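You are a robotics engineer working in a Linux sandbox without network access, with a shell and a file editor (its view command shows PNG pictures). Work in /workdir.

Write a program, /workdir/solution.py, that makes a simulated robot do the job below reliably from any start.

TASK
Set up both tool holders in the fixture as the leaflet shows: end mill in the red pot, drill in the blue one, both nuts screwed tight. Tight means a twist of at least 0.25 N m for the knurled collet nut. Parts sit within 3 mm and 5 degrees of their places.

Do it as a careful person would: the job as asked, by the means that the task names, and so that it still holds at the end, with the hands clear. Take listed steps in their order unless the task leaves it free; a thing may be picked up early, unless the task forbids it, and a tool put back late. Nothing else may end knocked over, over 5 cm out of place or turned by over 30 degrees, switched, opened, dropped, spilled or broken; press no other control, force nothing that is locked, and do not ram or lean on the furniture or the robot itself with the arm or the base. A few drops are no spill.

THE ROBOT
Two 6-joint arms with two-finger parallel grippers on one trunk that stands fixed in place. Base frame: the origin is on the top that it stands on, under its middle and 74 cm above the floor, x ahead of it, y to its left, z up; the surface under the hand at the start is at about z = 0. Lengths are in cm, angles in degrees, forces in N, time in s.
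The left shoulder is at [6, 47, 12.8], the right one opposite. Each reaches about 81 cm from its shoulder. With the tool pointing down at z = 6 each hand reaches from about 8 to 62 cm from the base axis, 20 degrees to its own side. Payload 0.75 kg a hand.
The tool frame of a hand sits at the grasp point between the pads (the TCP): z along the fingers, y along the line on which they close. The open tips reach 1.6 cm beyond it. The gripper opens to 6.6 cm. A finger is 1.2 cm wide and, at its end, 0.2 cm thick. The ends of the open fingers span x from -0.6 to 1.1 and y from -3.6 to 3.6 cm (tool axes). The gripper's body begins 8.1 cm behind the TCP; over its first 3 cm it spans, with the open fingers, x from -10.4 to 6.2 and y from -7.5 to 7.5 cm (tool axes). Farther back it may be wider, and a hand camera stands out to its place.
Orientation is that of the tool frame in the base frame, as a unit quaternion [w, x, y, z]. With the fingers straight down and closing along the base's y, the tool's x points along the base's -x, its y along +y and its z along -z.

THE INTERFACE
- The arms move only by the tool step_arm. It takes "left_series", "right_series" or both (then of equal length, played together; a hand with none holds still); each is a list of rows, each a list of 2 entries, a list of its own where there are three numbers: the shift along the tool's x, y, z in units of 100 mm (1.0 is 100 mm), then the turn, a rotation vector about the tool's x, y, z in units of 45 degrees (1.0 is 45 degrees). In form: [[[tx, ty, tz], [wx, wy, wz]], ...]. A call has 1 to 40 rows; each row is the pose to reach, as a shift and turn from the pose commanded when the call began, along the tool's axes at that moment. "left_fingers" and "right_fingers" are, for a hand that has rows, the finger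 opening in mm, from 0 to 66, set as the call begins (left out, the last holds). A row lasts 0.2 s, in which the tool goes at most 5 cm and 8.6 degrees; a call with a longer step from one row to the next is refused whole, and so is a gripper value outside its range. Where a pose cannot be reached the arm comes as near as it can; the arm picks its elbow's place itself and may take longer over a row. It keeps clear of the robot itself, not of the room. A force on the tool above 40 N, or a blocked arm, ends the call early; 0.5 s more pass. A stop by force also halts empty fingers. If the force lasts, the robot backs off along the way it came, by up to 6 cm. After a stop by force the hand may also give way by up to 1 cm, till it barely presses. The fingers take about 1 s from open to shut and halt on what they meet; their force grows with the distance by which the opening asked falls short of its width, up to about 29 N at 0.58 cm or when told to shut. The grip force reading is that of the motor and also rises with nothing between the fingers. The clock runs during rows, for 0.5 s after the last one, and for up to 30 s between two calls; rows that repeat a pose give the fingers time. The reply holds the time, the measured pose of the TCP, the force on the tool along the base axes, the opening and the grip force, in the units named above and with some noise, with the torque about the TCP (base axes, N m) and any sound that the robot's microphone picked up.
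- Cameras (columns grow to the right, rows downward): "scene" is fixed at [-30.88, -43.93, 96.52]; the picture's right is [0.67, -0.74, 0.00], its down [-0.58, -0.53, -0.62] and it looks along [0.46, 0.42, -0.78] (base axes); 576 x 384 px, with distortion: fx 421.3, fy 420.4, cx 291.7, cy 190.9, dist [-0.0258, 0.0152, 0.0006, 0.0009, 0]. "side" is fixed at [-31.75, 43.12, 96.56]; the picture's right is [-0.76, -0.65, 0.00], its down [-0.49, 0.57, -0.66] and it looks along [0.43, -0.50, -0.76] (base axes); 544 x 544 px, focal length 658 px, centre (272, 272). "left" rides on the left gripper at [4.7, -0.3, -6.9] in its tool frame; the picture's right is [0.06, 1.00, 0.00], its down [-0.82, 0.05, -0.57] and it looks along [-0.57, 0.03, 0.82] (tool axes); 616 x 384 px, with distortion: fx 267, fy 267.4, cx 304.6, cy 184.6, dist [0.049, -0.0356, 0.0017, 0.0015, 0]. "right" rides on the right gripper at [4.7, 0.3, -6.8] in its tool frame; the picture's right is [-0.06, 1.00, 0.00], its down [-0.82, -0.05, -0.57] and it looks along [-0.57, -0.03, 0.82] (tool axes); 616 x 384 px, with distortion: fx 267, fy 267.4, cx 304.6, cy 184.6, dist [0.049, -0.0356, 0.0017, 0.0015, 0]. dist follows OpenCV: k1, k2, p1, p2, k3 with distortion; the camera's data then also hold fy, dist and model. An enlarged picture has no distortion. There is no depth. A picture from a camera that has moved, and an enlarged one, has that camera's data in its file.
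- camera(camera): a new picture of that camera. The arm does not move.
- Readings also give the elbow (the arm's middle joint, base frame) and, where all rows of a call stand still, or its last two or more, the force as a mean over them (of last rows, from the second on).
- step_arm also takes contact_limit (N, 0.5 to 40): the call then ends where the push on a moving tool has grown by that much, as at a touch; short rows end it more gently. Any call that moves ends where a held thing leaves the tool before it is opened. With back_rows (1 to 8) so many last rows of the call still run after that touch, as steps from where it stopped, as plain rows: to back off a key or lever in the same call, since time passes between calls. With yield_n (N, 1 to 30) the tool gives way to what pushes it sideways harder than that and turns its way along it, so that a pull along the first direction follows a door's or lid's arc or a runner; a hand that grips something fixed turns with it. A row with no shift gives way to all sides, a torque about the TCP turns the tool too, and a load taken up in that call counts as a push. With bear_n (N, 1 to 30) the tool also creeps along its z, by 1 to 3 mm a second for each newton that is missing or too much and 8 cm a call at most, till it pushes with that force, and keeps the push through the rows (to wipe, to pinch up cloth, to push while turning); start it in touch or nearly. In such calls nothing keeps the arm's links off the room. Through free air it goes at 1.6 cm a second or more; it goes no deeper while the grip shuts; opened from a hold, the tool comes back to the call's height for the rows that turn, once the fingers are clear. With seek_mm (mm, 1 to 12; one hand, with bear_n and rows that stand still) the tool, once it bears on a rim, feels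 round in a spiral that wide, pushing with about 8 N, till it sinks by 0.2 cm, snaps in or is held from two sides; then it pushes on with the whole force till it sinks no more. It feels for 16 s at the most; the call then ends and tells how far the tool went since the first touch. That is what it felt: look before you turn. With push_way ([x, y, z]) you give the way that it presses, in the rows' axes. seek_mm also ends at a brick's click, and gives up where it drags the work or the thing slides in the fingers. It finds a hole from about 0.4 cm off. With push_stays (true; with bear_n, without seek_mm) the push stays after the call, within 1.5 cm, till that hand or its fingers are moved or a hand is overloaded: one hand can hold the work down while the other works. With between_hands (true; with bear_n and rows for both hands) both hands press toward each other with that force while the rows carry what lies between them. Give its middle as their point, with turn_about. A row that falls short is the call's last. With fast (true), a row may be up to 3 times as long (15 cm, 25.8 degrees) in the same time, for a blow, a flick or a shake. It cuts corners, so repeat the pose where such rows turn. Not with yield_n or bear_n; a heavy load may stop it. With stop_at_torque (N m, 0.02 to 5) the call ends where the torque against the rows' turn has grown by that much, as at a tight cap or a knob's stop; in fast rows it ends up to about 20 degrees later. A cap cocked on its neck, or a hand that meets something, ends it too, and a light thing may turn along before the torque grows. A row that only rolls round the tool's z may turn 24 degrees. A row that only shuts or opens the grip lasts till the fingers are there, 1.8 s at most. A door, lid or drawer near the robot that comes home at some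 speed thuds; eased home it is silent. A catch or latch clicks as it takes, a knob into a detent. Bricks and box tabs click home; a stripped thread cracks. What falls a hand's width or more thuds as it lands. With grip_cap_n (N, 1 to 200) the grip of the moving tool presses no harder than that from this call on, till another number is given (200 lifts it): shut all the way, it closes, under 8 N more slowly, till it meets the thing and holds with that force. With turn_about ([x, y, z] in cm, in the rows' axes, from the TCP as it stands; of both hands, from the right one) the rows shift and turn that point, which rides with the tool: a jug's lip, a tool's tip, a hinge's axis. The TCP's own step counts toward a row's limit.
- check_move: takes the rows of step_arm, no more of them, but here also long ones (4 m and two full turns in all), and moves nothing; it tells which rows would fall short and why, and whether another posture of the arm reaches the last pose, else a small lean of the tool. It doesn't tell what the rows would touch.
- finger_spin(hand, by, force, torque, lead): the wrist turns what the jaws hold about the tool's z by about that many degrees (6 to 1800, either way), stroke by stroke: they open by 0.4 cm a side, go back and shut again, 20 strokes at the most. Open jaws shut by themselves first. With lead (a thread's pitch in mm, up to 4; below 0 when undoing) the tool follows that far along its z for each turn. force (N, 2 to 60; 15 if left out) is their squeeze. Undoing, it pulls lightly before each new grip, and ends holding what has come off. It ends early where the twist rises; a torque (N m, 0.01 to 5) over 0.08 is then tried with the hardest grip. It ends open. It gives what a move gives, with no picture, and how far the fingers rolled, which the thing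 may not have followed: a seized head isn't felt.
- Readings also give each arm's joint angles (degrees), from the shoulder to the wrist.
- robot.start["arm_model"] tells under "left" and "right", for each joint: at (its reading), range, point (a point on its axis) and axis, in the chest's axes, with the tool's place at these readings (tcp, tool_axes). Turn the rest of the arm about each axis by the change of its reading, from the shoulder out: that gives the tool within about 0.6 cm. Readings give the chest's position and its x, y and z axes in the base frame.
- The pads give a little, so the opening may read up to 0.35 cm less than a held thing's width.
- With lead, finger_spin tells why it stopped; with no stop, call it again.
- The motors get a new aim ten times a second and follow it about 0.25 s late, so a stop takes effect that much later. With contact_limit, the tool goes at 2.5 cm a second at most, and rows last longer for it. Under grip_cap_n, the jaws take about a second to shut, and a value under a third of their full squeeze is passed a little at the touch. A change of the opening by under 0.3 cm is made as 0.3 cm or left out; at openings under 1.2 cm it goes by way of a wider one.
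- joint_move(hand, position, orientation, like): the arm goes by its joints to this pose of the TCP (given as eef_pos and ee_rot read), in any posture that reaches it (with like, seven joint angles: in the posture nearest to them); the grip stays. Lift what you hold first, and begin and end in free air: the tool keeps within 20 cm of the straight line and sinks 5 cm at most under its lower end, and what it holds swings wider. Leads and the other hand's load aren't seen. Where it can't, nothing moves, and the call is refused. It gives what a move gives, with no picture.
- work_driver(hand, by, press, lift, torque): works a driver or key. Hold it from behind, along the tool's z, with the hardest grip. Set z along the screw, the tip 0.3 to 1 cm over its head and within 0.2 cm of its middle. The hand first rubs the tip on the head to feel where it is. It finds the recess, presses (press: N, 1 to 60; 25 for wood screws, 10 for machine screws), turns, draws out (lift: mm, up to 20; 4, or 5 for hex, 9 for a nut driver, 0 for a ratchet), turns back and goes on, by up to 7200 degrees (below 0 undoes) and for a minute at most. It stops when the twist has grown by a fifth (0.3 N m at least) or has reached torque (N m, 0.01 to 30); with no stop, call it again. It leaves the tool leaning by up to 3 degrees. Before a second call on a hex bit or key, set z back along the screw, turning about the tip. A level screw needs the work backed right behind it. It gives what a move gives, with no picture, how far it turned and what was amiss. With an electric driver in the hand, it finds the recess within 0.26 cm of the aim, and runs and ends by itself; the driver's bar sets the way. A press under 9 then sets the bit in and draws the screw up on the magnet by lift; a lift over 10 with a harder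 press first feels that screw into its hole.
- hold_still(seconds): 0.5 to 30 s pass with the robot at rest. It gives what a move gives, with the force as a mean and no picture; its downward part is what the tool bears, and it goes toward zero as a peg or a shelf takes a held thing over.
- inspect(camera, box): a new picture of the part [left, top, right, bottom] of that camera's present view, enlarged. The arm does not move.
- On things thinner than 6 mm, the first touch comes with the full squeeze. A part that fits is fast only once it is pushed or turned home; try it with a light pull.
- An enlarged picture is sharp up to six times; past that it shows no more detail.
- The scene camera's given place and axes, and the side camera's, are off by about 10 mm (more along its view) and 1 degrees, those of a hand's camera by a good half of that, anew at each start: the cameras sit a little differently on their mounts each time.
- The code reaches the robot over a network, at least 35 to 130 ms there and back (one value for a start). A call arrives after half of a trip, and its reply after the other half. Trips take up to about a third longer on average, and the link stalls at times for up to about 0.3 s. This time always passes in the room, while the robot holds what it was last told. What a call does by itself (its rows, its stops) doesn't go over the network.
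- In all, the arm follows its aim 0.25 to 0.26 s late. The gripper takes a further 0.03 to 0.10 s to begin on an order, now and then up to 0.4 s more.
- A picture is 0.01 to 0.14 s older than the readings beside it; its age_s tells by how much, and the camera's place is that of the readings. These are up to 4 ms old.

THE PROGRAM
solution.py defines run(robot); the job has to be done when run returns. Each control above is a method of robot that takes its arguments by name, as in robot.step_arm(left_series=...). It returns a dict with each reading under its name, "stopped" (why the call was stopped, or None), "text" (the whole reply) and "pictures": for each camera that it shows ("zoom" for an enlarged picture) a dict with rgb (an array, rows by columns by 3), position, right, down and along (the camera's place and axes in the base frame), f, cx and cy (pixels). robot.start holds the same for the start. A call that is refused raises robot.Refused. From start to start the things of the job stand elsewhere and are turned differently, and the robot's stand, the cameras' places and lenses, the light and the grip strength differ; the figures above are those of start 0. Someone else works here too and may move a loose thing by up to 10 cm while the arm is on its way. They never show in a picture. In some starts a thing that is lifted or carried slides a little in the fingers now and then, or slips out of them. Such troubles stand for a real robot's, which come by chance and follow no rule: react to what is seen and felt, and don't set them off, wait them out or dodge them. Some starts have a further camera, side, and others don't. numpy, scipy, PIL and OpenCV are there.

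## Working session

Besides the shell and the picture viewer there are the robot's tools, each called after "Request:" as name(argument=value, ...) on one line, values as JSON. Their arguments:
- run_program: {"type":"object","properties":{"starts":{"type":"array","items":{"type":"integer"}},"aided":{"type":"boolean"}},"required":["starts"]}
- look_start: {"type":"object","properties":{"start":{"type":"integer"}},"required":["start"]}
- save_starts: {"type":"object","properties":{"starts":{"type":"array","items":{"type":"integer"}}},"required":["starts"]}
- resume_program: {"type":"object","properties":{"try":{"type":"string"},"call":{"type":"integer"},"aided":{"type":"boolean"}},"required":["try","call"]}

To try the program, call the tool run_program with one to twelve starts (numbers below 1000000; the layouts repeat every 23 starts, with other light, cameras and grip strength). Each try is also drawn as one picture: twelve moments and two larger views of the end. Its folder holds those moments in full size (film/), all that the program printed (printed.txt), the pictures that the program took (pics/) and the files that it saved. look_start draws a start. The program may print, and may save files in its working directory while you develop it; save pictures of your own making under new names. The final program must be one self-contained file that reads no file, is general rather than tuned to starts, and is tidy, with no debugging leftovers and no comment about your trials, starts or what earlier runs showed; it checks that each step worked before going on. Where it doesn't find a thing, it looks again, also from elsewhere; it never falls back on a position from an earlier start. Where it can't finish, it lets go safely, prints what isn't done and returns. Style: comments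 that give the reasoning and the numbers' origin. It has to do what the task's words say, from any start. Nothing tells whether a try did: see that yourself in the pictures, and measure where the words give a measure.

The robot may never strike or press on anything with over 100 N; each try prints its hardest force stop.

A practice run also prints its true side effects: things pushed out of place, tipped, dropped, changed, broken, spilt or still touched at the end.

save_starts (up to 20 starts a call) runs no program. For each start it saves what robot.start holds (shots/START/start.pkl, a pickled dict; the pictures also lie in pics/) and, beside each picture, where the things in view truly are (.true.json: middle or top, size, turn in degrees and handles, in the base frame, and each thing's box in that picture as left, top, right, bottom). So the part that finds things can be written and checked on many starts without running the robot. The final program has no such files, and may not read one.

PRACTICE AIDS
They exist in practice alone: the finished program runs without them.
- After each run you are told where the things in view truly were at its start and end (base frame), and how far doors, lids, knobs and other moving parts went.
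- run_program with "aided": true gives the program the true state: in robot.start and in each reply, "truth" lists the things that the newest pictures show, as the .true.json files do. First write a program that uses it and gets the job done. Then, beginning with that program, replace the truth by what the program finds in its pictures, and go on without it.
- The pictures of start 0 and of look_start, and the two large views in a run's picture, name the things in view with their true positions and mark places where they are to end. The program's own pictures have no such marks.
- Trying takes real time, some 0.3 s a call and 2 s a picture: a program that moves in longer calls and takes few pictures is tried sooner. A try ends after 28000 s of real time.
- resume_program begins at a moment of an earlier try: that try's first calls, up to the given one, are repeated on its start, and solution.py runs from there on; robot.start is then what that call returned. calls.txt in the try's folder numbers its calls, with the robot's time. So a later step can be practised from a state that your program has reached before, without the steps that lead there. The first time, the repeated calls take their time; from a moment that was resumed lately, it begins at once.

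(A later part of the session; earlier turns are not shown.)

```bash
cd /workdir; cat src/60_hands.py
```

```text
# ---------------------------------------------------------------------------------------------
# Taking parts up, carrying them and putting them down.
# ---------------------------------------------------------------------------------------------

# A way to hold a part: the height on it, its width there, how far the fingertips go past that
# point, how much less it is liked than the best way, and where across the pads it lies. Their
# middle is 0.35 cm beside the wrist's axis; a nut has to be on that axis to be spun.
# A holder is held by its flange, at its centre of mass: elsewhere its weight turns it in the pads.
Hold = namedtuple('Hold', 'height width depth cost aside', defaults=[0.35])
HOLDS = {(colour, part): holds for colour, shank in (('red', 1.2), ('blue', 0.8)) for part, holds in (
    ('holder', [Hold(8.2, 4.6, 1.0, 0), Hold(8.2, 4.6, 0.6, 1)]),
    ('collet', [Hold(2.75, 2.53, 0.5, 0)]),
    ('cutter', [Hold(6.2, shank, 1.0, 0), Hold(6.2, shank, 0.1, 1)]),
    ('nut', [Hold(1.4, 4.12, 0.9, 0, aside=0.0)]))}
# These only serve to move a part into the open.
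SPARE_HOLDS = {'holder': [Hold(5.95, 2.95, 1.2, 3), Hold(6.1, 3.0, 0.7, 4), Hold(5.5, 2.8, 0.7, 5),
                          Hold(10.3, 3.2, 0.8, 6)]}
MASSES = {'holder': 0.45, 'collet': 0.05, 'cutter': 0.05, 'nut': 0.1}  # kg, from steel's density
HOVER = 7.0  # From this far off, the fingertips clear every part by 3 cm and the camera sees it.

# The way in, as heights of a part's foot over the table: clear of all that is in the pot, just
# over its own hole, well into that hole, and where it is let go; and how exactly it is lined up.
Way = namedtuple('Way', 'over near entered home tolerance')
WAYS_IN = {'holder': Way(11.2, 11.2, 7.0, 2.9, 0.25), 'collet': Way(16.2, 15.4, 13.4, 12.7, 0.1),
           'cutter': Way(17.8, 16.5, 14.8, 11.7, 0.05), 'nut': Way(21.0, 15.5, 14.5, 14.5, 0.05)}

Grasp = namedtuple('Grasp', 'arm hold grip opening')


def pad(hold):
    """The point in the tool's frame where the pads meet the part."""
    return np.array([hold.aside, 0, 1.6 - hold.depth])


def grip_for(hold, slant, turn=0.0):
    """A part's pose in the tool's frame, pinched across its axis. At slant 0 the fingers come
    from its top end, at 90 degrees from the side; turn is about its own axis."""
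    return pose(pad(hold)) @ spin(Y, slant - np.pi) @ spin(Z, turn) @ pose(-hold.height * Z)


def about(point, turn):
    return pose(point) @ turn @ pose(-point)


class Hands(Bench):
    """grasp says how the part in the hand was taken."""
    grasp = None

    def over_pot(self, name, z):
        """The pose of a part on its pot's axis, with its lower end at the height z."""
        return self.things['fixture'].T @ pose((POT_X[name[0]], 0, z))

    # -- planning -----------------------------------------------------------------------------

    def posture(self, arm, name, hold, grip):
        """Joints that hold a part upright over its pot, from which it can go straight down into
        it, with their cost. The part may face any way. None and inf if there are none."""
        top, bottom = WAYS_IN[name[1]].over, WAYS_IN[name[1]].home
        tools = self.over_pot(name, 0) @ spin(Z, np.arange(0, 360, 5) * DEG) @ inverse(grip)
        # The first is a centimetre too high, to have some reach in hand for corrections.
        beyond, high, near, low = (arm.solve(pose(z * Z) @ tools) for z in (top + 1, top, bottom + 0.7, bottom))
        swing = np.abs(high - low).max(1)
        good = np.flatnonzero(np.isfinite(beyond + near).all(1) & (swing < 40 * DEG))
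        if not len(good):
            return None, np.inf
        gaps = arm.clearance(near[good], self.obstacles(name), hold.width + 1.0)
        # Bent wrists and elbows are the more exact, and roll joints should not be near their ends.
        cost = (0.5 * np.abs(high[good][:, [3, 5]]).sum(1) + 2 * swing[good] - 2 * np.minimum(gaps, 1.5)
                - 2 * np.minimum(high[good][:, [2, 4]], 1).sum(1) + np.where(gaps < 0.5, np.inf, 7))
        return (high[good[cost.argmin()]], cost.min()) if np.isfinite(cost.min()) else (None, np.inf)

    def grasps(self, arm, name, T, holds, slants):
        """The clear ways to pinch a part at T, best first. slants gives each slant's cost."""
        part, others = Thing(KINDS[name].solid, T), self.obstacles(name)
        turn, slant = grid(np.arange(0, 360, 6) * DEG, list(slants)).T
        options = []
        for hold in holds:
            grips = grip_for(hold, slant, turn)
            tools = T @ inverse(grips)
            # Steep fingers are safest, and those that close level lift nothing as they shut.
            cost = (hold.cost + np.tile(list(slants.values()), 60) + np.abs(arm.solve(tools)[:, 5]) / 3
                    + angle_between(tools[:, :3, 2], -Z) / (25 * DEG) + np.abs(tools[:, 2, 1]) * 4)
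            for spare, extra in ((2.0, 0), (1.2, 0.6), (0.6, 1.5)):
                options += [(cost[k] + extra, min(hold.width + spare, WIDE_OPEN), hold, grips[k])
                            for k in np.flatnonzero((tools[:, 2, 2] < -0.5) & np.isfinite(cost))]
        options.sort(key=lambda option: option[0])
        for first in range(0, len(options), 600):
            batch, found = options[first:first + 600], []
            for opening, hold in {option[1:3] for option in batch}:
                costs, grips = map(np.array, zip(*[(o[0], o[3]) for o in batch if o[1:3] == (opening, hold)]))
                low, near, high = (arm.solve(T @ inverse(grips) @ pose(-back * Z)) for back in (0, 0.8, HOVER))
                room = arm.clearance(near, others, opening)
                clear = (room > 0.2) & (np.abs(high - low).max(1) < 40 * DEG)
                for qs, things, gape, least in ((low, [], opening, min(0.12 * hold.width, 0.4)),
                                                (low, others, opening, 0.1), (high, others, opening, 1.2),
                                                (low, [part], hold.width + 0.3, 0.1)):
                    if clear.any():
                        clear[clear] = arm.clearance(qs[clear], things, gape) > least
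                costs += 4 * np.maximum(1 - room, 0)
                found += [(costs[k], Grasp(arm, hold, grips[k], opening)) for k in np.flatnonzero(clear)]
            yield from (grasp for _, grasp in sorted(found, key=lambda item: item[0])[:20])

    def lift_path(self, grasp, name, T):
        """Joint waypoints that raise a part from T till it is 1.5 cm clear of everything, or None.
        Near the wall lamp or the end of its reach, the arm may have to tilt the hand as it rises."""
        arm, others, tool = grasp.arm, self.obstacles(name), T @ inverse(grasp.grip)
        rises = np.outer(np.arange(1, 16), Z)
        skin = place(pose(rises) @ T, KINDS[name].solid.creases[::3, :3])
        gaps = np.min([thing.gap(skin.reshape(-1, 3)).reshape(len(rises), -1).min(1) for thing in others], 0)
        rises = rises[:max(3, 1 + np.argmax(np.r_[gaps[:-1] > 1.5, True]))]
        point = place(tool, pad(grasp.hold))
        sideways = np.cross(Z, unit(point - arm.shoulder[:3, 3]))
        for tilt in (0, 15, -15) if gaps[1] > 0.5 else (0,):
            turns = spin(sideways, tilt * DEG * np.linspace(0, 1, len(rises)))
            qs = arm.solve(pose(rises) @ about(point, turns) @ tool)
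            if np.isfinite(qs).all() and np.abs(np.diff(qs, axis=0)).max() < 12 * DEG:
                if (arm.clearance(qs, others, grasp.hold.width) > np.minimum(0.1 * rises[:, 2], 1)).all():
                    return qs
        return None

    def choose(self, name, T, direct):
        """The best grasp of the nearer arm that has one, for a part at T, or None.

        The part keeps its slant in the hand, so with direct the hand must be able to take on that
        slant at the pot. Under 40 degrees a finger could sink into one of a holder's slots."""
        holds = HOLDS[name] + ([] if direct else SPARE_HOLDS.get(name[1], []))
        for arm in sorted((self.left, self.right), key=lambda arm: -arm.sign * T[1, 3]):
            slants = {}
            for slant in np.arange(-120, 121, 10) * DEG:
                cost = 0 if abs(slant) > 35 * DEG or name[1] != 'holder' else np.inf
                if direct and cost == 0:
                    cost = np.inf if abs(slant) > 75 * DEG else self.slant_cost(arm, name, slant)
                if np.isfinite(cost):
                    slants[slant] = cost
            for grasp in self.grasps(arm, name, T, holds, slants) if slants else ():
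                if self.lift_path(grasp, name, T) is not None:
                    return grasp
        return None

    def slant_cost(self, arm, name, slant):
        """How awkward a slant is at the pot. Near -33 degrees the camera sees a part end on."""
        hold = HOLDS[name][0]
        cost = self.posture(arm, name, hold, grip_for(hold, slant))[1] / 2 + abs(slant) / (25 * DEG)
        return cost + 3 * max(0, 1 - abs(slant + 33 * DEG) / (30 * DEG)) + (slant > 0 and name[1] == 'holder')

    # -- taking up ----------------------------------------------------------------------------

    def confirm(self, view, name):
        """Sharpen a part's pose from a near view. False if it is no longer there."""
        thing, others = self.things[name], self.known(name)
        view.expect([TABLE] + others)
        upright = thing.T[2, 2] > 0.9999
        spread = np.diag([0.25, 0.25] + ([0.03, 0.002, 0.002, 0.2] if upright else [0.08, 0.03, 0.03, 0.04]))
        guess, score = polish(thing.solid, thing.T @ turns_of(thing.solid), [view], spread)
        fit = Fit(thing.solid, guess, [view], others, spread)
        there = fit.support > 0.4 and score > 0.2 and np.linalg.norm(fit.T[:3, 3] - thing.T[:3, 3]) < 1.0
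        if there:
            thing.T = fit.T
        return there

    def take(self, grasp, name):
        """Go to just above a part, look once more, go down, shut the fingers and lift."""
        arm, hold, thing = self.use(grasp.arm), grasp.hold, self.things[name]
        self.grasp, before, tool = grasp, thing.T, thing.T @ inverse(grasp.grip)
        self.travel(arm, arm.solve(tool @ pose(-HOVER * Z)), opening=grasp.opening)
        view = self.look(arm)
        self.views.clear()
        if not self.confirm(view, name):
            raise Stuck(f'the {describe(name)} is no longer where it was')
        # The hand follows the part's axis, but not its turn about that axis, which does not matter.
        tool = pose(thing.T[:3, 3]) @ aligning(before[:3, 2], thing.T[:3, 2]) @ pose(-before[:3, 3]) @ tool
        near = tool @ pose(-(HOVER - 1) * Z)
        self.move(arm, np.vstack([arm.line(near), arm.line(tool @ pose(-0.2 * Z), near)]), 7, free=False)
        if arm.settle(pad(hold), place(tool, pad(hold)), 0.15) > 0.3:
            raise Stuck(f'the fingers did not get down to the {describe(name)}')
        self.grip(grasp, name)
        path = self.lift_path(grasp._replace(grip=self.held[name]), name, arm.tool @ self.held[name])
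        self.move(arm, self.lift_path(grasp, name, before) if path is None else path, 8, free=False)
        self.measure(arm, name)

    def grip(self, grasp, name):
        """Shut the fingers on the part between them."""
        arm, hold, thing = grasp.arm, grasp.hold, self.things[name]
        arm.fingers(0)
        # The pads give by up to 0.35 cm, and across its slots a flange is 0.3 cm narrower.
        if not hold.width - 0.75 < arm.opening < 2 * thing.solid.high[1] + 0.25 or arm.opening < 0.3:
            raise Stuck(f'the fingers missed the {describe(name)}')
        # The pads centre the part and square it to themselves.
        grip = inverse(arm.tool) @ thing.T
        grip = about(pad(hold), aligning(grip[:3, 2], unit(grip[:3, 2] * (1, 0, 1)))) @ grip
        grip[1, 3] = 0
        self.held[name] = grip
        arm.carry(MASSES[name[1]])

    # -- in the hand --------------------------------------------------------------------------

    def measure(self, arm, name):
        """See how the part sits in the fingers. It can slide and swing between the pads only, and
        mostly does neither; so a wide search has to do clearly better than a narrow one."""
        if arm.opening < 0.5 * self.grasp.hold.width:
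            self.let_go(arm)
            raise Stuck(f'the {describe(name)} slipped out of the fingers')
        view = self.look(arm)
        thing, others = self.things[name], self.known(name)
        view.expect([TABLE] + others)
        hinge, fits = view.tool @ pose(pad(self.grasp.hold)), []
        narrow, wide = (freedom(thing.solid, thing.T, hinge, np.array([slide, 0.03, slide, 0.01, swing, 0.01]))
                        for slide, swing in ((0.12, 2 * DEG), (0.5, 20 * DEG)))
        turned = thing.T @ turns_of(thing.solid)
        trials = nudged(thing.solid, np.resize(turned, (4000, 4, 4)), RNG.normal(size=(4000, 6)) @ wide.T)
        for poses, bonus in ((turned, 0.2), (trials[np.argsort(-view.rate(thing.solid, trials, 12))[:12]], 0)):
            guess, score = polish(thing.solid, poses, [view], narrow)
            fit = Fit(thing.solid, guess, [view], others, narrow)
            fits.append((fit.support + score + bonus, fit))
        fit = max(fits, key=lambda item: item[0])[1]
        thing.T, self.held[name] = fit.T, inverse(view.tool) @ fit.T
        return view

    def let_go(self, arm):
        """Open a little first, so that a round part comes to rest between the fingers."""
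        self.held.clear()
        self.views.clear()
        arm.fingers(arm.opening + 0.35)
        arm.fingers(min(self.grasp.hold.width + 1.0, WIDE_OPEN))
        arm.carry(0.0)

    def line_up(self, arm, name, z, tolerance):
        """By sight, bring the held part upright over its pot, with its foot at about this height."""
        for _ in range(4):
            anchored = self.measure(arm, name).anchored
            T, foot = self.things[name].T, self.over_pot(name, z)[:3, 3]
            if np.linalg.norm((T[:3, 3] - foot) * (1, 1, 0.7)) < 0.5 and angle_between(T[:3, 2], Z) < 1.5 * DEG:
                break
            path = arm.line(pose(foot) @ aligning(T[:3, 2], Z) @ pose(-T[:3, 3]) @ arm.tool)
            if np.isfinite(path).all():
                self.move(arm, path, 5, free=False)
        if not anchored:
            raise Stuck('the fixture is not to be seen where it was')
        if arm.settle(self.held[name][:3, 3], foot, tolerance, 0.05) > 2 * tolerance:
            raise Stuck(f'the {describe(name)} cannot be lined up')

    def lower(self, arm, by, speed=5):
        """Go straight down (up, for less than 0). Returns how far short of that the hand stops."""
        goal = pose(-by * Z) @ arm.tool
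        self.move(arm, arm.line(goal), speed, free=False)
        return arm.tool[2, 3] - goal[2, 3]

    def withdraw(self, arm, by=HOVER):
        """Back off along the fingers, as far as the arm reaches that way."""
        path = arm.line(arm.tool @ pose(-by * Z))
        self.move(arm, path[np.isfinite(path[:, 0])], 10, free=False)

    def put_down(self, arm, name):
        """Set the held part on a free piece of table, so that it is easily taken up again.

        It goes down upright or lying, as it is nearer to being; a holder or a cutter always lying."""
        solid, grip = KINDS[name].solid, self.held[name]
        T = arm.tool @ grip
        upright = abs(T[2, 2]) > 0.7 and name[1] in ('collet', 'nut')
        axis = Z * np.sign(T[2, 2]) if upright else unit(T[:3, 2] * (1, 1, 0) - 0.01 * arm.tool[:3, 2] * (1, 1, 0))
        level = aligning(T[:3, 2], axis) @ pose(-T[:3, 3]) @ T
        level = pose((solid.middle[2] if upright else solid.high[1]) * Z) @ level @ pose(-solid.middle)
        spots, yaws = some(TABLE_TOP[(np.abs(TABLE_TOP - (20, 20 * arm.sign)) < (24, 22)).all(1)], 2500), RNG.random(2500)
        poses = pose(np.insert(spots, 2, 0, axis=1)) @ spin(Z, yaws * 2 * np.pi) @ level
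        others = self.obstacles()
        axis = place(poses, np.outer(np.linspace(0, solid.high[2], 5), Z)).reshape(-1, 3)
        room = np.min([thing.gap(axis).reshape(len(poses), -1).min(1) for thing in others], 0) - solid.high[1]
        # The hand's poses for putting it there, and for taking it up again at a slant of 60 degrees.
        tools = poses @ inverse(grip)
        lying = pose(poses[:, :3, 3]) @ spin(Z, heading(poses[:, :3, 2])) @ spin(Y, np.pi / 2)
        again = tools if upright else lying @ inverse(grip_for(HOLDS[name][0], -60 * DEG, np.pi))
        # Raised by 3 cm or more, the hand should have that much room all round.
        qs = arm.solve(np.stack([pose(HOVER * Z) @ tools, pose(3 * Z) @ tools, pose(3 * Z) @ again,
                                 again @ pose(-HOVER * Z), tools, again], 1))
        cost = effort(arm.q, qs[:, 0]) - np.minimum(room, 6) + np.where(np.isfinite(qs).all((1, 2)), 0, np.nan)
        for k in np.argsort(cost)[:np.isfinite(cost).sum()]:
            if room[k] > 2 and (arm.clearance(qs[k, :4], others, WIDE_OPEN) > 2.5).all():
                self.travel(arm, qs[k, 0], 15)
                self.measure(arm, name)
                self.set_down(arm, name, poses[k])
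                return
        raise Stuck(f'there is no room to put the {describe(name)} down')

    def set_down(self, arm, name, T):
        """Lower the held part till it lies as in T. If it has swung in the fingers, the end that
        touches the table first stays there while the hand goes on along an arc."""
        thing, point = self.things[name], place(arm.tool, pad(self.grasp.hold))
        skin = place(thing.T, thing.solid.creases[:, :3])
        lowest = skin[skin[:, 2].argmin()]
        lever, height = point - lowest, place(T, self.grasp.hold.height * Z)[2]
        # Aiming 0.4 cm too low sets it down with some 4 N; dropped, it would roll away.
        heights = np.linspace(max(lever[2], height), height - 0.4, 6)
        run = np.sqrt(np.maximum(lever @ lever - heights ** 2, 0)) - np.linalg.norm(lever[:2])
        shifts = np.outer(np.maximum(run, 0), unit(lever * (1, 1, 0))) + np.outer(heights - point[2], Z)
        self.move(arm, np.vstack([arm.line(pose(shifts[0]) @ arm.tool), arm.solve(pose(shifts) @ arm.tool)]), 6, free=False)
        thing.T = pose(shifts[-1] * (1, 1, 0)) @ T
        self.let_go(arm)
        self.withdraw(arm)

    def fetch(self, name):
        """Take a part so that it can be put in its place, if need be by way of the open table."""
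        for _ in range(3):
            grasp = self.choose(name, self.things[name].T, True)
            if grasp is not None:
                self.take(grasp, name)
                return grasp.arm
            grasp = self.choose(name, self.things[name].T, False)
            if grasp is None:
                break
            self.take(grasp, name)
            self.put_down(grasp.arm, name)
            self.find(name)
        raise Stuck(f'the fingers cannot get at the {describe(name)}')
```

```bash
cd /workdir; cat src/70_job.py; cat dev/x_turn.py
```

```text
# ---------------------------------------------------------------------------------------------
# The job.
# ---------------------------------------------------------------------------------------------

# Heights of a part's lower end over the table when it is in place, and the highest at which it
# counts as put in: a holder may still rest on the keys, a nut on the start of its thread.
SEATS = {'holder': (1.9, 3.1), 'collet': (12.6, 12.95), 'cutter': (11.4, 12.2), 'nut': (13.8, 15.1)}
BY_NOSE = Hold(11.9, 3.2, 1.2, 0)


class Job(Hands):
    """done lists the parts that are in place, nuts only once they are tight."""

    def __init__(self, robot):
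        super().__init__(robot)
        self.done = []

    # -- checking -----------------------------------------------------------------------------

    def height(self, name):
        return self.things[name].T[2, 3]

    def inspect(self, name):
        """Look at a part's pot from two sides. True if the part stands in it, upright and low enough."""
        solid, others, (lowest, highest) = KINDS[name].solid, self.known(name), SEATS[name[1]]
        thing = self.things[name] = Thing(solid, self.over_pot(name, highest))
        if solid is HOLDER:
            views = self.look_down_on(name)
        else:
            views = [self.look_over(self.use(self.right), name, (), 30 * DEG)]
            views.append(self.look_over(self.right, name, views, 30 * DEG))
        for view in views:
            view.place()
            view.expect([TABLE] + others)
        poses = np.array([self.over_pot(name, z) for z in np.arange(lowest - 0.3, highest + 2, 0.1)])
        spread = np.diag([0.15, 0.15, 0.1, 0.03, 0.03, 0.06])
        guess, _ = polish(solid, poses[np.argsort(-rate(solid, poses, views, 5))[:4]], views, spread)
        # A holder's slots have few edges, so each turn is given a fit of its own.
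        fits = [Fit(solid, T, views, others, spread, (4, 2, 2)) for T in guess @ turns_of(solid)]
        fit = max(fits, key=lambda fit: fit.count * (fit.support - 0.35))
        thing.T = fit.T
        return (fit.support > 0.35 and agreement(solid, fit.T, views, KINDS[name].mark) > 0
                and self.height(name) < highest and angle_between(fit.T[:3, 2], Z) < 8 * DEG)

    def look_down_on(self, name):
        """Two pictures from above a pot, a quarter turn apart: one of them shows a holder's slot."""
        views, tools = [], self.turning_plan(name, BY_NOSE, np.arange(0, 360, 15) * DEG, 90 * DEG)
        for tool in tools[[0, -1]]:
            self.travel(self.right, self.right.solve(tool @ pose(-HOVER * Z)), opening=WIDE_OPEN)
            views.append(self.look(self.right))
        return views

    # -- putting parts in ---------------------------------------------------------------------

    def lower_to(self, name, z, speed):
        """Lower the held part till its foot is at z. Returns how far short of that it stops."""
        arm = self.grasp.arm
        return self.lower(arm, (arm.tool @ self.held[name])[2, 3] - z, speed)

    def insert(self, name):
        """Carry the held part over its pot, line it up, feel whether it enters, and let it go."""
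        arm, way = self.grasp.arm, WAYS_IN[name[1]]
        q = self.posture(arm, name, self.grasp.hold, self.held[name])[0]
        if q is None:
            raise Stuck(f'the {describe(name)} cannot be held over its pot')
        self.travel(arm, q, 15)
        self.line_up(arm, name, way.over, 0.25)
        if way.near < way.over:
            self.lower_to(name, way.near, 3)
            self.line_up(arm, name, way.near, way.tolerance)
        # A part that lands on the rim holds the hand up by a centimetre or more, with some 10 N.
        if self.lower_to(name, way.entered, 2) > 0.6:
            raise Stuck(f'the {describe(name)} did not go in')
        if way.home < way.entered:
            self.lower_to(name, way.home, 3)
        self.things[name].T = self.over_pot(name, way.home)
        self.let_go(arm)
        self.withdraw(arm)

    # -- turning ------------------------------------------------------------------------------

    def turning_plan(self, name, hold, ends, sweep):
        """Poses of the right hand, from above on a part in its pot, along a clockwise sweep. It
        ends at the best of these angles to the keys."""
        arm, best = self.use(self.right), (np.inf, None)
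        others = [thing for key, thing in self.things.items() if key[0] != name[0]] + ROOM
        for end in ends:
            turns = spin(Z, end + np.linspace(sweep, 0, 14))
            tools = self.over_pot(name, self.height(name)) @ turns @ inverse(grip_for(hold, 0))
            qs = arm.solve(np.concatenate([[tools[0] @ pose(-HOVER * Z)], tools]))
            if np.isfinite(qs).all() and np.abs(np.diff(qs, axis=0)).max() < 40 * DEG:
                room = arm.clearance(qs, others, WIDE_OPEN).min()
                best = min(best, (np.abs(qs[:, 5]).max() - 3 * min(room, 1.5), tools), key=lambda item: item[0])
        if best[1] is None:
            raise Stuck(f'the right hand cannot turn the {describe(name)}')
        return best[1]

    def reach_round(self, name, hold, tool):
        """Bring the right hand's open fingers down round a part in its pot."""
        arm = self.right
        self.grasp = Grasp(arm, hold, grip_for(hold, 0), min(hold.width + 1.4, WIDE_OPEN))
        self.travel(arm, arm.solve(tool @ pose(-HOVER * Z)), opening=self.grasp.opening)
        self.look(arm)
        self.move(arm, arm.line(tool), 5, free=False)
        if arm.settle(pad(hold), place(tool, pad(hold)), 0.08) > 0.3:
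            raise Stuck(f'the fingers did not get down to the {describe(name)}')

    def seat_holder(self, name):
        """Lift a holder off the keys, turn its slots over them and set it down.

        The slots have 1 mm of play, the taper on the keys 2.5 mm: merely twisted, a holder catches
        on one key and wedges. So the pads close across the slots and centre it."""
        arm, thing = self.right, self.things[name]
        off = wrap(heading((inverse(self.over_pot(name, 0)) @ thing.T)[:3, 0]), np.pi)
        tools = self.turning_plan(name, BY_NOSE, (0, np.pi), off)
        self.reach_round(name, BY_NOSE, tools[0])
        self.grip(self.grasp, name)
        self.move(arm, arm.solve(pose(0.7 * Z) @ np.concatenate([tools[:1], tools])), 5, free=False)
        view = self.look(arm)
        hinge = view.tool @ pose(pad(BY_NOSE))
        spread = freedom(HOLDER, thing.T, hinge, np.array([0.15, 0.03, 0.15, 0.01, 3 * DEG, 3 * DEG]))
        T = Fit(HOLDER, thing.T, [view], self.known(name), spread).T
        self.held[name] = inverse(view.tool) @ T
        arm.nudge(np.eye(6)[5] * wrap(heading((inverse(self.over_pot(name, 0)) @ T)[:3, 0]), np.pi))
        self.lower_to(name, 3.1, 2)
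        slots = 7.3  # Their lower end, over the holder's foot.
        arm.settle(place(self.held[name], slots * Z), self.over_pot(name, 3.1 + slots)[:3, 3], 0.04, 0.05)
        # If it lands on the keys after all, small twists to and fro find the slots.
        if self.lower_to(name, SEATS['holder'][0] - 0.1, 2) > 0.5:
            for turn in (5, -10, 13, -16, 8):
                arm.send(arm.aim + np.outer(np.linspace(0, turn * DEG, abs(turn) // 2 + 2), np.eye(6)[5]))
                if (arm.tool @ self.held[name])[2, 3] < 2.2:
                    break
        self.let_go(arm)
        self.withdraw(arm)

    def tighten(self, name):
        """Screw a nut down its thread, which has a pitch of 1.5 mm, till it is tight."""
        arm, hold = self.right, HOLDS[name][0]
        self.reach_round(name, hold, self.turning_plan(name, hold, np.arange(0, 360, 15) * DEG, 200 * DEG)[0])
        for _ in range(5):
            arm.spin(1800, 0.45)
            if arm.reply['stopped']:
                break
        self.withdraw(arm)

    # -- keeping on ---------------------------------------------------------------------------

    def recover(self, name, again):
        """Get clear after a step has failed. What is still held is lifted and looked at, and put
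        down to be taken anew if this grasp has failed before (again)."""
        arm = self.active
        if self.held:
            arm.fingers(0)
            self.things[name].T = arm.tool @ self.held[name]
            path = self.lift_path(self.grasp._replace(grip=self.held[name]), name, self.things[name].T)
            if arm.opening > 0.5 * self.grasp.hold.width and path is not None:
                self.move(arm, path, 5, free=False)
            self.measure(arm, name)
            if again:
                self.put_down(arm, name)
        elif self.grasp and arm.clearance(arm.q[None], self.known())[0] < 1.5:
            arm.fingers(max(self.grasp.opening, arm.opening))
            self.withdraw(arm)

    def advance(self, name, sure):
        """Take the next step with a part. sure: it is known to be where it was last seen."""
        if name not in self.held:
            near = name in self.things and np.linalg.norm(
                (self.things[name].middle - self.over_pot(name, 0)[:3, 3])[:2]) < 4
            if near and self.inspect(name):
                if name[1] == 'holder' and self.height(name) > 2.2:
                    return self.seat_holder(name)
                if name[1] == 'nut' and name not in self.spun:
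                    self.spun.append(name)
                    return self.tighten(name)
                return self.done.append(name)
            if near or not sure or name not in self.things:
                self.find(name)
            self.fetch(name)
        return self.insert(name)

    def install(self, name):
        """Keep on with a part till it is seen to be in place, or seems beyond saving."""
        failed, grasps = False, []
        for _ in range(12):
            try:
                if failed:
                    self.recover(name, sum(grasp is self.grasp for grasp in grasps) > 1)
                self.advance(name, not failed)
                failed = False
            except Lost as trouble:
                print(trouble)
                return
            except Stuck as trouble:
                print(trouble)
                failed = True
                grasps.append(self.grasp)
            if name in self.done:
                return
    spun = []
def roll(a,deg,speed,**k):
    return a.follow([a.q+np.eye(6)[5]*deg*DEG],20,free=False,turning=speed,**k)
def perch(b,n):
    a=b.right; tools=b.turning_plan(n,BY_NOSE,np.arange(0,360,15)*DEG,RNG.uniform(15,165)*DEG); b.reach_round(n,BY_NOSE,tools[0]); b.grip(b.grasp,n); b.lower(a,-1.6)
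    a.follow(a.solve(pose(1.6*Z)@tools),8,free=False); a.follow(a.line(pose(np.r_[RNG.uniform(-.2,.2,2),-.65])@a.tool),3,free=False); b.let_go(a); b.withdraw(a,6)
def turn_trials(robot):
    b=restore(robot,'015_start13','turn'); a=b.right
    for v in range(9):
        n=(('blue','red')[v%2],'holder')
        if not b.inspect(n): continue
        if b.height(n)<2.2: perch(b,n); b.inspect(n)
        log('TRIAL',v); b.seat_holder(n)
    b.inspect(n)
def cutter_trials(robot):
    b=restore(robot,'015_start13','cutter'); b.look(b.right)
    for c in ('blue','red'): b.install((c,'cutter'))
    checkpoint(b,'nut')
    for c in ('blue','red'): b.install((c,'nut'))
@wrap_run
def run(robot):
    (turn_trials if robot.start['time']<250 else cutter_trials)(robot)
```

```bash
cd /workdir; cat dev/hooks.py dev/hooks2.py; cat dev/lg.sh; cat build.py; cat dev/util.py; ls runs/022_start13 | head -30; ls runs/022_start13/pics | wc -l
```

```text
# ===== dev hooks (not in the final program) =====
import pickle as _pk, time as _tm, traceback as _tb
np.set_printoptions(precision=2, suppress=True, linewidth=200)
_LOG = open('log.txt', 'w')
_STATE = dict(t=0.0, n=0, views=[], calls=[], truth={}, bench=None, npic=0)
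import builtins; _print = builtins.print
def log(*a):
    _print(f"[{_STATE['n']:3d} {_STATE['t']:6.1f} c{_tm.process_time():5.0f}]", *a, file=_LOG, flush=True)
class _Spy:
    def __init__(s, r):
        s.r = r; s.start = r.start; s.Refused = r.Refused; s.note(r.start)
    def note(s, r):
        _STATE['t'] = r.get('time', _STATE['t'])
        _STATE['last_truth'] = r.get('truth')
    def __getattr__(s, name):
        def call(**kw):
            r = getattr(s.r, name)(**kw); _STATE['n'] += 1; s.note(r)
            _STATE['calls'].append((name, kw, {k: v for k, v in r.items() if k != 'pictures'}))
            extra = [l for l in r['text'].split('\n') if any(w in l for w in ('leant', 'out of reach', 'sound', 'heard', 'thud', 'click', 'crack'))]
            if r.get('stopped') or extra: log('!!', name, r.get('stopped'), extra)
            if _STATE['t'] > _STATE.get('limit', 1500): raise TimeoutError('dev limit')
            return r
        return call
_vinit = View.__init__
def _view_init(s, picture, arm):
    _vinit(s, picture, arm); s.anchored = False
    s.rec = dict(n=_STATE['n'], side=arm.side, q=arm.q, opening=arm.opening, load=arm.load, meta={k: v for k, v in picture.items() if k != 'rgb'},
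                 png=cv2.imencode('.jpg', picture['rgb'], [1, 98, cv2.IMWRITE_JPEG_SAMPLING_FACTOR, cv2.IMWRITE_JPEG_SAMPLING_FACTOR_444])[1], truth=_STATE.get('last_truth'))
    _STATE['views'].append(s.rec)
View.__init__ = _view_init
_vplace = View.place
def _snap(b):
    return {k: t.T.copy() for k, t in b.things.items()}
_look = Bench.look
def _bench_look(s, arm, *a, **k):
    v = _look(s, arm, *a, **k)
    v.rec.update(terms=arm.terms.copy(), seat=arm.seat, mount=arm.mount, things=_snap(s), anchored=v.anchored, table=arm.table_colour)
    log('look', len(_STATE['views']) - 1, arm.side, 'tcp', v.tool[:3, 3], 'q', (arm.q / DEG).round(), 'anch', v.anchored, _STATE.get('fit'))
    return v
Bench.look = _bench_look
_finit = Fit.__init__
def _fit_init(s, solid, guess, *a, **k):
    _finit(s, solid, guess, *a, **k)
    _STATE['fit'] = (round(float(s.support), 2), s.count, round(float(np.linalg.norm(place(s.T, solid.middle) - place(guess, solid.middle))), 2))
Fit.__init__ = _fit_init
_binit = Bench.__init__
def _bench_init(s, robot):
    _STATE['bench'] = s; _binit(s, robot)
Bench.__init__ = _bench_init
def _save():
    b = _STATE['bench']
    _pk.dump(dict(views=_STATE['views'], calls=_STATE['calls'], things=_snap(b), arms={a.side: dict(terms=a.terms, seat=a.seat, mount=a.mount, table=a.table_colour, sightings=a.sightings) for a in (b.left, b.right)}), open('rec.pkl', 'wb'))
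def wrap_run(f):
    def run(robot):
        try: f(_Spy(robot))
        except Exception:
            log(_tb.format_exc()); _print(_tb.format_exc()[-120:])
        finally: _save()
    return run
_spot = Bench.spot
def _bench_spot(s, name, *a):
    _STATE['fit'] = None; T, sure = _spot(s, name, *a)
    log('spot', name, sure, None if T is None else (place(T, KINDS[name].solid.middle), round(angle_between(T[:3, 2], Z) / DEG)), _STATE.get('fit'))
    return T, sure
Bench.spot = _bench_spot
if 'run' in globals(): run = wrap_run(run)
def _P(T): return f'{T[:3,3]} tilt {angle_between(T[:3,2],Z)/DEG:.1f}'
def _trace(cls, name, show):
    f = getattr(cls, name)
    def g(s, *a, **k):
        r = f(s, *a, **k)
        try: log(name, show(s, r, *a, **k))
        except Exception as e: log(name, 'show failed', repr(e))
        return r
    setattr(cls, name, g)
def _grip(g): return f'foot {g[:3,3]} slant {np.arctan2(-g[0,2],-g[2,2])/DEG:.1f} side {np.arcsin(g[1,2])/DEG:.1f}'
_trace(Hands, 'choose', lambda s, g, n, T, d: f'{n} {d} ' + ('None' if g is None else f'{g.arm.side} {tuple(g.hold)[:3]} open {g.opening:.1f} {_grip(g.grip)}'))
_trace(Hands, 'confirm', lambda s, r, v, n: f"{r} {_P(s.things[n].T)} {_STATE['fit']}")
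_trace(Hands, 'measure', lambda s, r, a, n, *x: f"{_grip(s.held[n])} | {_P(s.things[n].T)} {_STATE['fit']} w {a.opening}")
_trace(Hands, 'lower', lambda s, r, a, by, *x: f"{by:.2f} short {r:.2f} tcp {a.tool[:3,3]} F {a.reply[a.side+'_ft_force']}")
_trace(Arm, 'settle', lambda a, r, p, t, *x: f"{r:.2f} miss {t-place(a.tool,p)} n {_STATE.pop('nudges',0)}")
_trace(Arm, 'nudge', lambda a, r, by: (_STATE.update(nudges=_STATE.get('nudges',0)+1), f'  go by {by/DEG} way {a.way} tcp {a.tool[:3,3]}')[1])
_trace(Bench, 'shift_fixture', lambda s, r, T: f'{T[:2,3]} {heading(T[:3,0])/DEG:.1f}')
_trace(Arm, 'fingers', lambda a, r, *x: f"{x} -> {a.opening} {a.squeeze} z {a.tool[2,3]:.2f}")
def _truth_in(s, n):
    tr = _STATE['views'][-1]['truth']
    if not tr: return ''
    w = {'holder': 'holder', 'collet': n[0] + ' collet', 'cutter': {'red': 'mill', 'blue': 'drill'}[n[0]], 'nut': 'nut'}[n[1]]
    fx = [t for t in tr if 'fixture' in t['name']]; c = [t for t in tr if w in t['name']]
    if not c or not fx: return 'not in truth'
    p = place(pose(fx[0]['centre']) @ spin(Z, fx[0]['yaw'] * DEG), (POT_X[n[0]], 0, 0)); p = s.over_pot(n, 0)[:3, 3]
    t = min(c, key=lambda t: np.linalg.norm(np.array(t['centre'][:2]) - p[:2]))
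    return f"TRUE foot {t['centre'][2] - KINDS[n].solid.middle[2]:.1f} off {np.linalg.norm(np.array(t['centre'][:2]) - p[:2]):.1f} tilt {t['tilt']} yaw {wrap(t['yaw'] - fx[0]['yaw'], 180):.0f} fix {fx[0]['centre'][:2]} {fx[0]['yaw']}"
_agree = agreement
def agreement(*a):
    _STATE['agree'] = _agree(*a); return _STATE['agree']
def _insp(s, r, n):
    T = inverse(s.over_pot(n, 0)) @ s.things[n].T
    return f"{n} {r} {_P(T)} yaw {wrap(heading(T[:3,0]),np.pi)/DEG:.0f} {_STATE['fit']} ag {_STATE.pop('agree', 9):.2f} {_truth_in(s, n)}"
_trace(Job, 'inspect', _insp)
_trace(Arm, 'spin', lambda a, r, *x: f"{a.reply['fingers rolled']} {a.reply['strokes']} {a.reply['stopped']} tcp {a.tool[:3,3]} roll {a.q[5]/DEG:.0f} w {a.opening}")
def print(*a):
    log('PRINT', *a)
    if _STATE.get('echo'): _print(*a)
_follow = Arm.follow
def _arm_follow(s, path, speed=20.0, free=True, **k):
    r = _follow(s, path, speed, free, **k); e = s.tool[:3, 3] - s.tool_at(np.asarray(path)[-1], s.load)[:3, 3]
    log('  go', s.side[0], 'v', speed, 'tcp', s.tool[:3, 3], 'err', e, 'dq', (s.q - np.asarray(path)[-1]) / DEG, 'F', np.array(s.reply[s.side + '_ft_force']).round(), 'M', s.reply[s.side + '_moment'][2])
    return r
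Arm.follow = _arm_follow
def _after(cls, name):
    f = getattr(cls, name)
    def g(s, *a, **k):
        r = f(s, *a, **k); _STATE['views'][-1]['after'] = _snap(s); return r
    setattr(cls, name, g)
for _n in ('confirm', 'measure', 'inspect'): _after(Job, _n)
def checkpoint(b, label):
    arms = {a.side: {k: v for k, v in a.__dict__.items() if k not in ('robot', 'first_view')} for a in (b.left, b.right)}
    for d in arms.values(): d['reply'] = {k: v for k, v in d['reply'].items() if k != 'pictures'}
    _pk.dump(dict(arms=arms, things=_snap(b), held=b.held, n=_STATE['n'], active=b.active.side, first={r['side']: r for r in _STATE['views'][:2]},
                  grasp=b.grasp and b.grasp._replace(arm=b.grasp.arm.side)._asdict() | dict(hold=tuple(b.grasp.hold))), open(f'cp_{label}.pkl', 'wb'))
    log('CHECKPOINT', label, 'call', _STATE['n'])
def restore(robot, run, label):
    C = _pk.load(open(f'/workdir/runs/{run}/cp_{label}.pkl', 'rb'))
    pics = {k: dict(r['meta'], rgb=cv2.imdecode(r['png'], 1)) for k, r in C['first'].items()}
    robot.start = dict(robot.start, pictures=pics); b = Job(robot); _STATE['n'] = C['n']
    for a in (b.left, b.right): a.__dict__.update(C['arms'][a.side]); a.first_view.__dict__.pop('cover', None)
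    b.things = {k: Thing(FIXTURE if k == 'fixture' else KINDS[k].solid, T) for k, T in C['things'].items()}
    b.held, b.active = C['held'], getattr(b, C['active'])
    if C['grasp']: g = C['grasp']; b.grasp = Grasp(getattr(b, g['arm']), Hold(*g['hold']), g['grip'], g['opening'])
    return b
def truth_of(word):
    return [(np.array(t['centre']), t['tilt'], t['yaw']) for t in _STATE['views'][-1]['truth'] or () if word in t['name']]
#!/bin/bash
# lg.sh RUN [pattern-to-drop]
grep -v -E "${2:-  go |\] look |\] spot }" /workdir/runs/$1/log.txt | sed -E 's/ c +[0-9]+\]/]/; s/  +/ /g; s/\[ /[/g; s/\(.red., .(\w+).\)/R\1/; s/\(.blue., .(\w+).\)/B\1/' | cut -c1-${3:-170}
import sys,glob
src='\n\n'.join(open(f).read().rstrip('\n')+'\n' for f in sorted(glob.glob('/workdir/src/*.py')))
open('/workdir/dev/sol.py','w').write(src)
extra=sys.argv[1:] 
if extra==['lib']: sys.exit()
if extra!=['final']:
    for f in ['dev/hooks.py','dev/hooks2.py']+extra: src+='\n\n'+open('/workdir/'+f).read()
open('/workdir/solution.py','w').write(src)
print(len(src.splitlines()),'lines')
import sys,time,pickle,glob,json,os; sys.path[:0]=['/workdir/dev','/workdir']
import sol; from sol import *
from mont import mont
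np.set_printoptions(precision=2,suppress=True,linewidth=190)
def pic(path):
    j=json.load(open(path[:-4]+'.json')); j['rgb']=cv2.imread(path)[...,::-1]; return j
def draw(v,items,scale=1.5,others=None,text=''):
    im=cv2.resize((255*(v.rgb[...,::-1]/255.)**0.7).astype(np.uint8),None,fx=scale,fy=scale,interpolation=cv2.INTER_CUBIC)
    for k,(solid,T) in enumerate(items):
        rows=solid.outline(place(inverse(T),v.eye)); W=place(T,rows[:,:3]); L=place(inverse(v.T),W); ok=v.shows(L)
        for s2,T2 in items:
            if T2 is not T: ok[ok]=~Thing(s2,T2).hides(v.eye,W[ok])
        for u in (v.project(L[ok])+.5)*scale-.5: cv2.circle(im,tuple((u*16).round().astype(int).tolist()),12,[(0,255,255),(255,0,255),(255,255,0),(0,128,255)][k%4],-1,cv2.LINE_AA,4)
    cv2.putText(im,text,(4,16),0,.55,(255,255,255),1,cv2.LINE_AA)
    return im
class Stub:
    def __init__(s,start): s.start=start
    def camera(s,camera): return dict(pictures={camera:s.next})
def start_of(run):
    return pickle.load(open('/workdir/shots/%d/start.pkl'%int(run.split('start')[1]),'rb'))
def load(run):
    """views of a dev run, with the calibration that the run ended with"""
    R=pickle.load(open(f'/workdir/runs/{run}/rec.pkl','rb')); V=[]; b=None
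    for r in R['views']:
        p=dict(r['meta']); p['rgb']=cv2.imdecode(r['png'],1); r['pic']=p
    st=dict([c[2] for c in R['calls'] if 'left_joint angles' in c[2]][0]); st['pictures']={r['side']:r['pic'] for r in R['views'][:2]}
    b=Bench(Stub(st))
    for a in (b.left,b.right):
        A=R['arms'][a.side]; a.terms,a.seat,a.mount,a.table_colour,a.sightings=A['terms'],A['seat'],A['mount'],A['table'],A['sightings']
    return b,R
def view(b,r,then=False):
    a=getattr(b,r['side']); a.q,a.opening,a.load=r['q'],r['opening'],r['load']
    if then and 'terms' in r: a.terms,a.mount,a.seat=r['terms'],r['mount'],r['seat']
    v=View(r['pic'],a); v.rec=r; return v
def state(run,k,cls=None,back=14):
    """the bench as it was just after view k"""
    b,R=load(run); h=(cls or Hands)(b.left.robot); h.left,h.right=b.left,b.right
    for r in R['views'][2:k+1]:
        a=getattr(h,r['side'])
        if 'terms' in r: a.terms,a.mount,a.seat=r['terms'],r['mount'],r['seat']
        a.q,a.opening,a.load=r['q'],r['opening'],r['load']
    r=R['views'][k]
    h.things={n:Thing(FIXTURE if n=='fixture' else KINDS[n].solid,T) for n,T in r['things'].items()}
    h.views=[view(h,x) for x in R['views'][max(2,k+1-back):k+1]]
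    for a in (h.left,h.right): a.first_view.place()
    return h,R
def show(run,ks,names=None,scale=1.0,cols=2,crop=None,nxt=0):
    """views ks of a run, with the things as known just after (nxt=1: as known at the next look)"""
    b,R=load(run); ims=[]
    for k in ks:
        r=R['views'][k]; v=view(b,r,True); Ts=r.get('after',r['things'])
        items=[(FIXTURE if n=='fixture' else KINDS[n].solid,T) for n,T in Ts.items() if names is None and not isinstance(n,str) or names and (n in names or n[1] in names)]
        im=draw(v,items,scale,text=f'{run} {k}')
        if crop: im=im[int(crop[1]*scale):int(crop[3]*scale),int(crop[0]*scale):int(crop[2]*scale)]
        ims.append(im)
    ims+=[ims[0]*0]*(-len(ims)%cols)
    return np.vstack([np.hstack(ims[i:i+cols]) for i in range(0,len(ims),cols)])
calls.txt
cp_nut.pkl
film
film.png
log.txt
pics
printed.txt
rec.pkl
solution.py
198
```

```bash
cd /workdir; cut -c1-220 runs/022_start13/calls.txt | sed -n '318,420p'; ls runs/022_start13/film
```

```text
318 606.2 s step_arm
319 608.6 s step_arm
320 610.0 s step_arm
321 611.0 s step_arm
322 613.2 s step_arm
323 617.0 s step_arm
324 617.1 s camera
325 621.5 s step_arm
326 621.6 s camera
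327 626.8 s step_arm
328 626.9 s camera
329 629.5 s step_arm
330 630.5 s step_arm
331 632.3 s step_arm
332 634.1 s step_arm
333 634.2 s camera
334 638.1 s step_arm
335 638.2 s camera
336 642.7 s step_arm
337 642.9 s camera
338 644.4 s step_arm
339 645.5 s step_arm
340 646.5 s step_arm
341 647.5 s step_arm
342 648.5 s step_arm
343 649.6 s step_arm
344 650.6 s step_arm
345 652.2 s step_arm
346 654.4 s step_arm
347 655.4 s step_arm
348 657.8 s step_arm
349 660.4 s step_arm
350 660.5 s camera
351 663.1 s step_arm
352 663.2 s camera
353 668.1 s step_arm
354 668.2 s camera
355 671.5 s step_arm
356 746.3 s finger_spin
357 814.7 s finger_spin
358 884.9 s finger_spin
359 951.8 s finger_spin
360 1043.9 s finger_spin
361 1045.9 s step_arm
362 1048.7 s step_arm
363 1048.8 s camera
364 1051.8 s step_arm
365 1052.1 s camera
366 1057.9 s step_arm
367 1058.0 s camera
368 1060.7 s step_arm
369 1061.9 s step_arm
370 1063.8 s step_arm
371 1063.9 s camera
372 1068.4 s step_arm
373 1068.5 s camera
374 1069.7 s step_arm
375 1072.1 s step_arm
376 1072.2 s camera
377 1074.5 s step_arm
378 1074.6 s camera
379 1075.8 s step_arm
380 1078.4 s step_arm
381 1078.5 s camera
382 1088.5 s step_arm
383 1088.6 s camera
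384 1091.9 s step_arm
385 1094.0 s step_arm
386 1095.0 s step_arm
387 1097.2 s step_arm
388 1100.1 s step_arm
389 1100.2 s camera
390 1103.0 s step_arm
391 1103.0 s camera
392 1107.4 s step_arm
393 1107.5 s camera
394 1112.2 s step_arm
395 1112.3 s camera
396 1114.8 s step_arm
397 1115.8 s step_arm
398 1117.5 s step_arm
399 1119.3 s step_arm
400 1119.5 s camera
401 1127.1 s step_arm
402 1127.3 s camera
403 1128.5 s step_arm
404 1130.8 s step_arm
405 1130.9 s camera
406 1133.2 s step_arm
407 1133.2 s camera
408 1134.5 s step_arm
409 1137.1 s step_arm
410 1137.2 s camera
411 1146.8 s step_arm
412 1146.9 s camera
413 1149.9 s step_arm
414 1152.1 s step_arm
415 1153.1 s step_arm
416 1155.3 s step_arm
417 1158.3 s step_arm
418 1158.5 s camera
419 1161.2 s step_arm
420 1161.3 s camera
00_458s.png
01_511s.png
02_540s.png
03_600s.png
04_632s.png
05_746s.png
06_815s.png
07_952s.png
08_1044s.png
09_1158s.png
10_1225s.png
11_1353s.png
```

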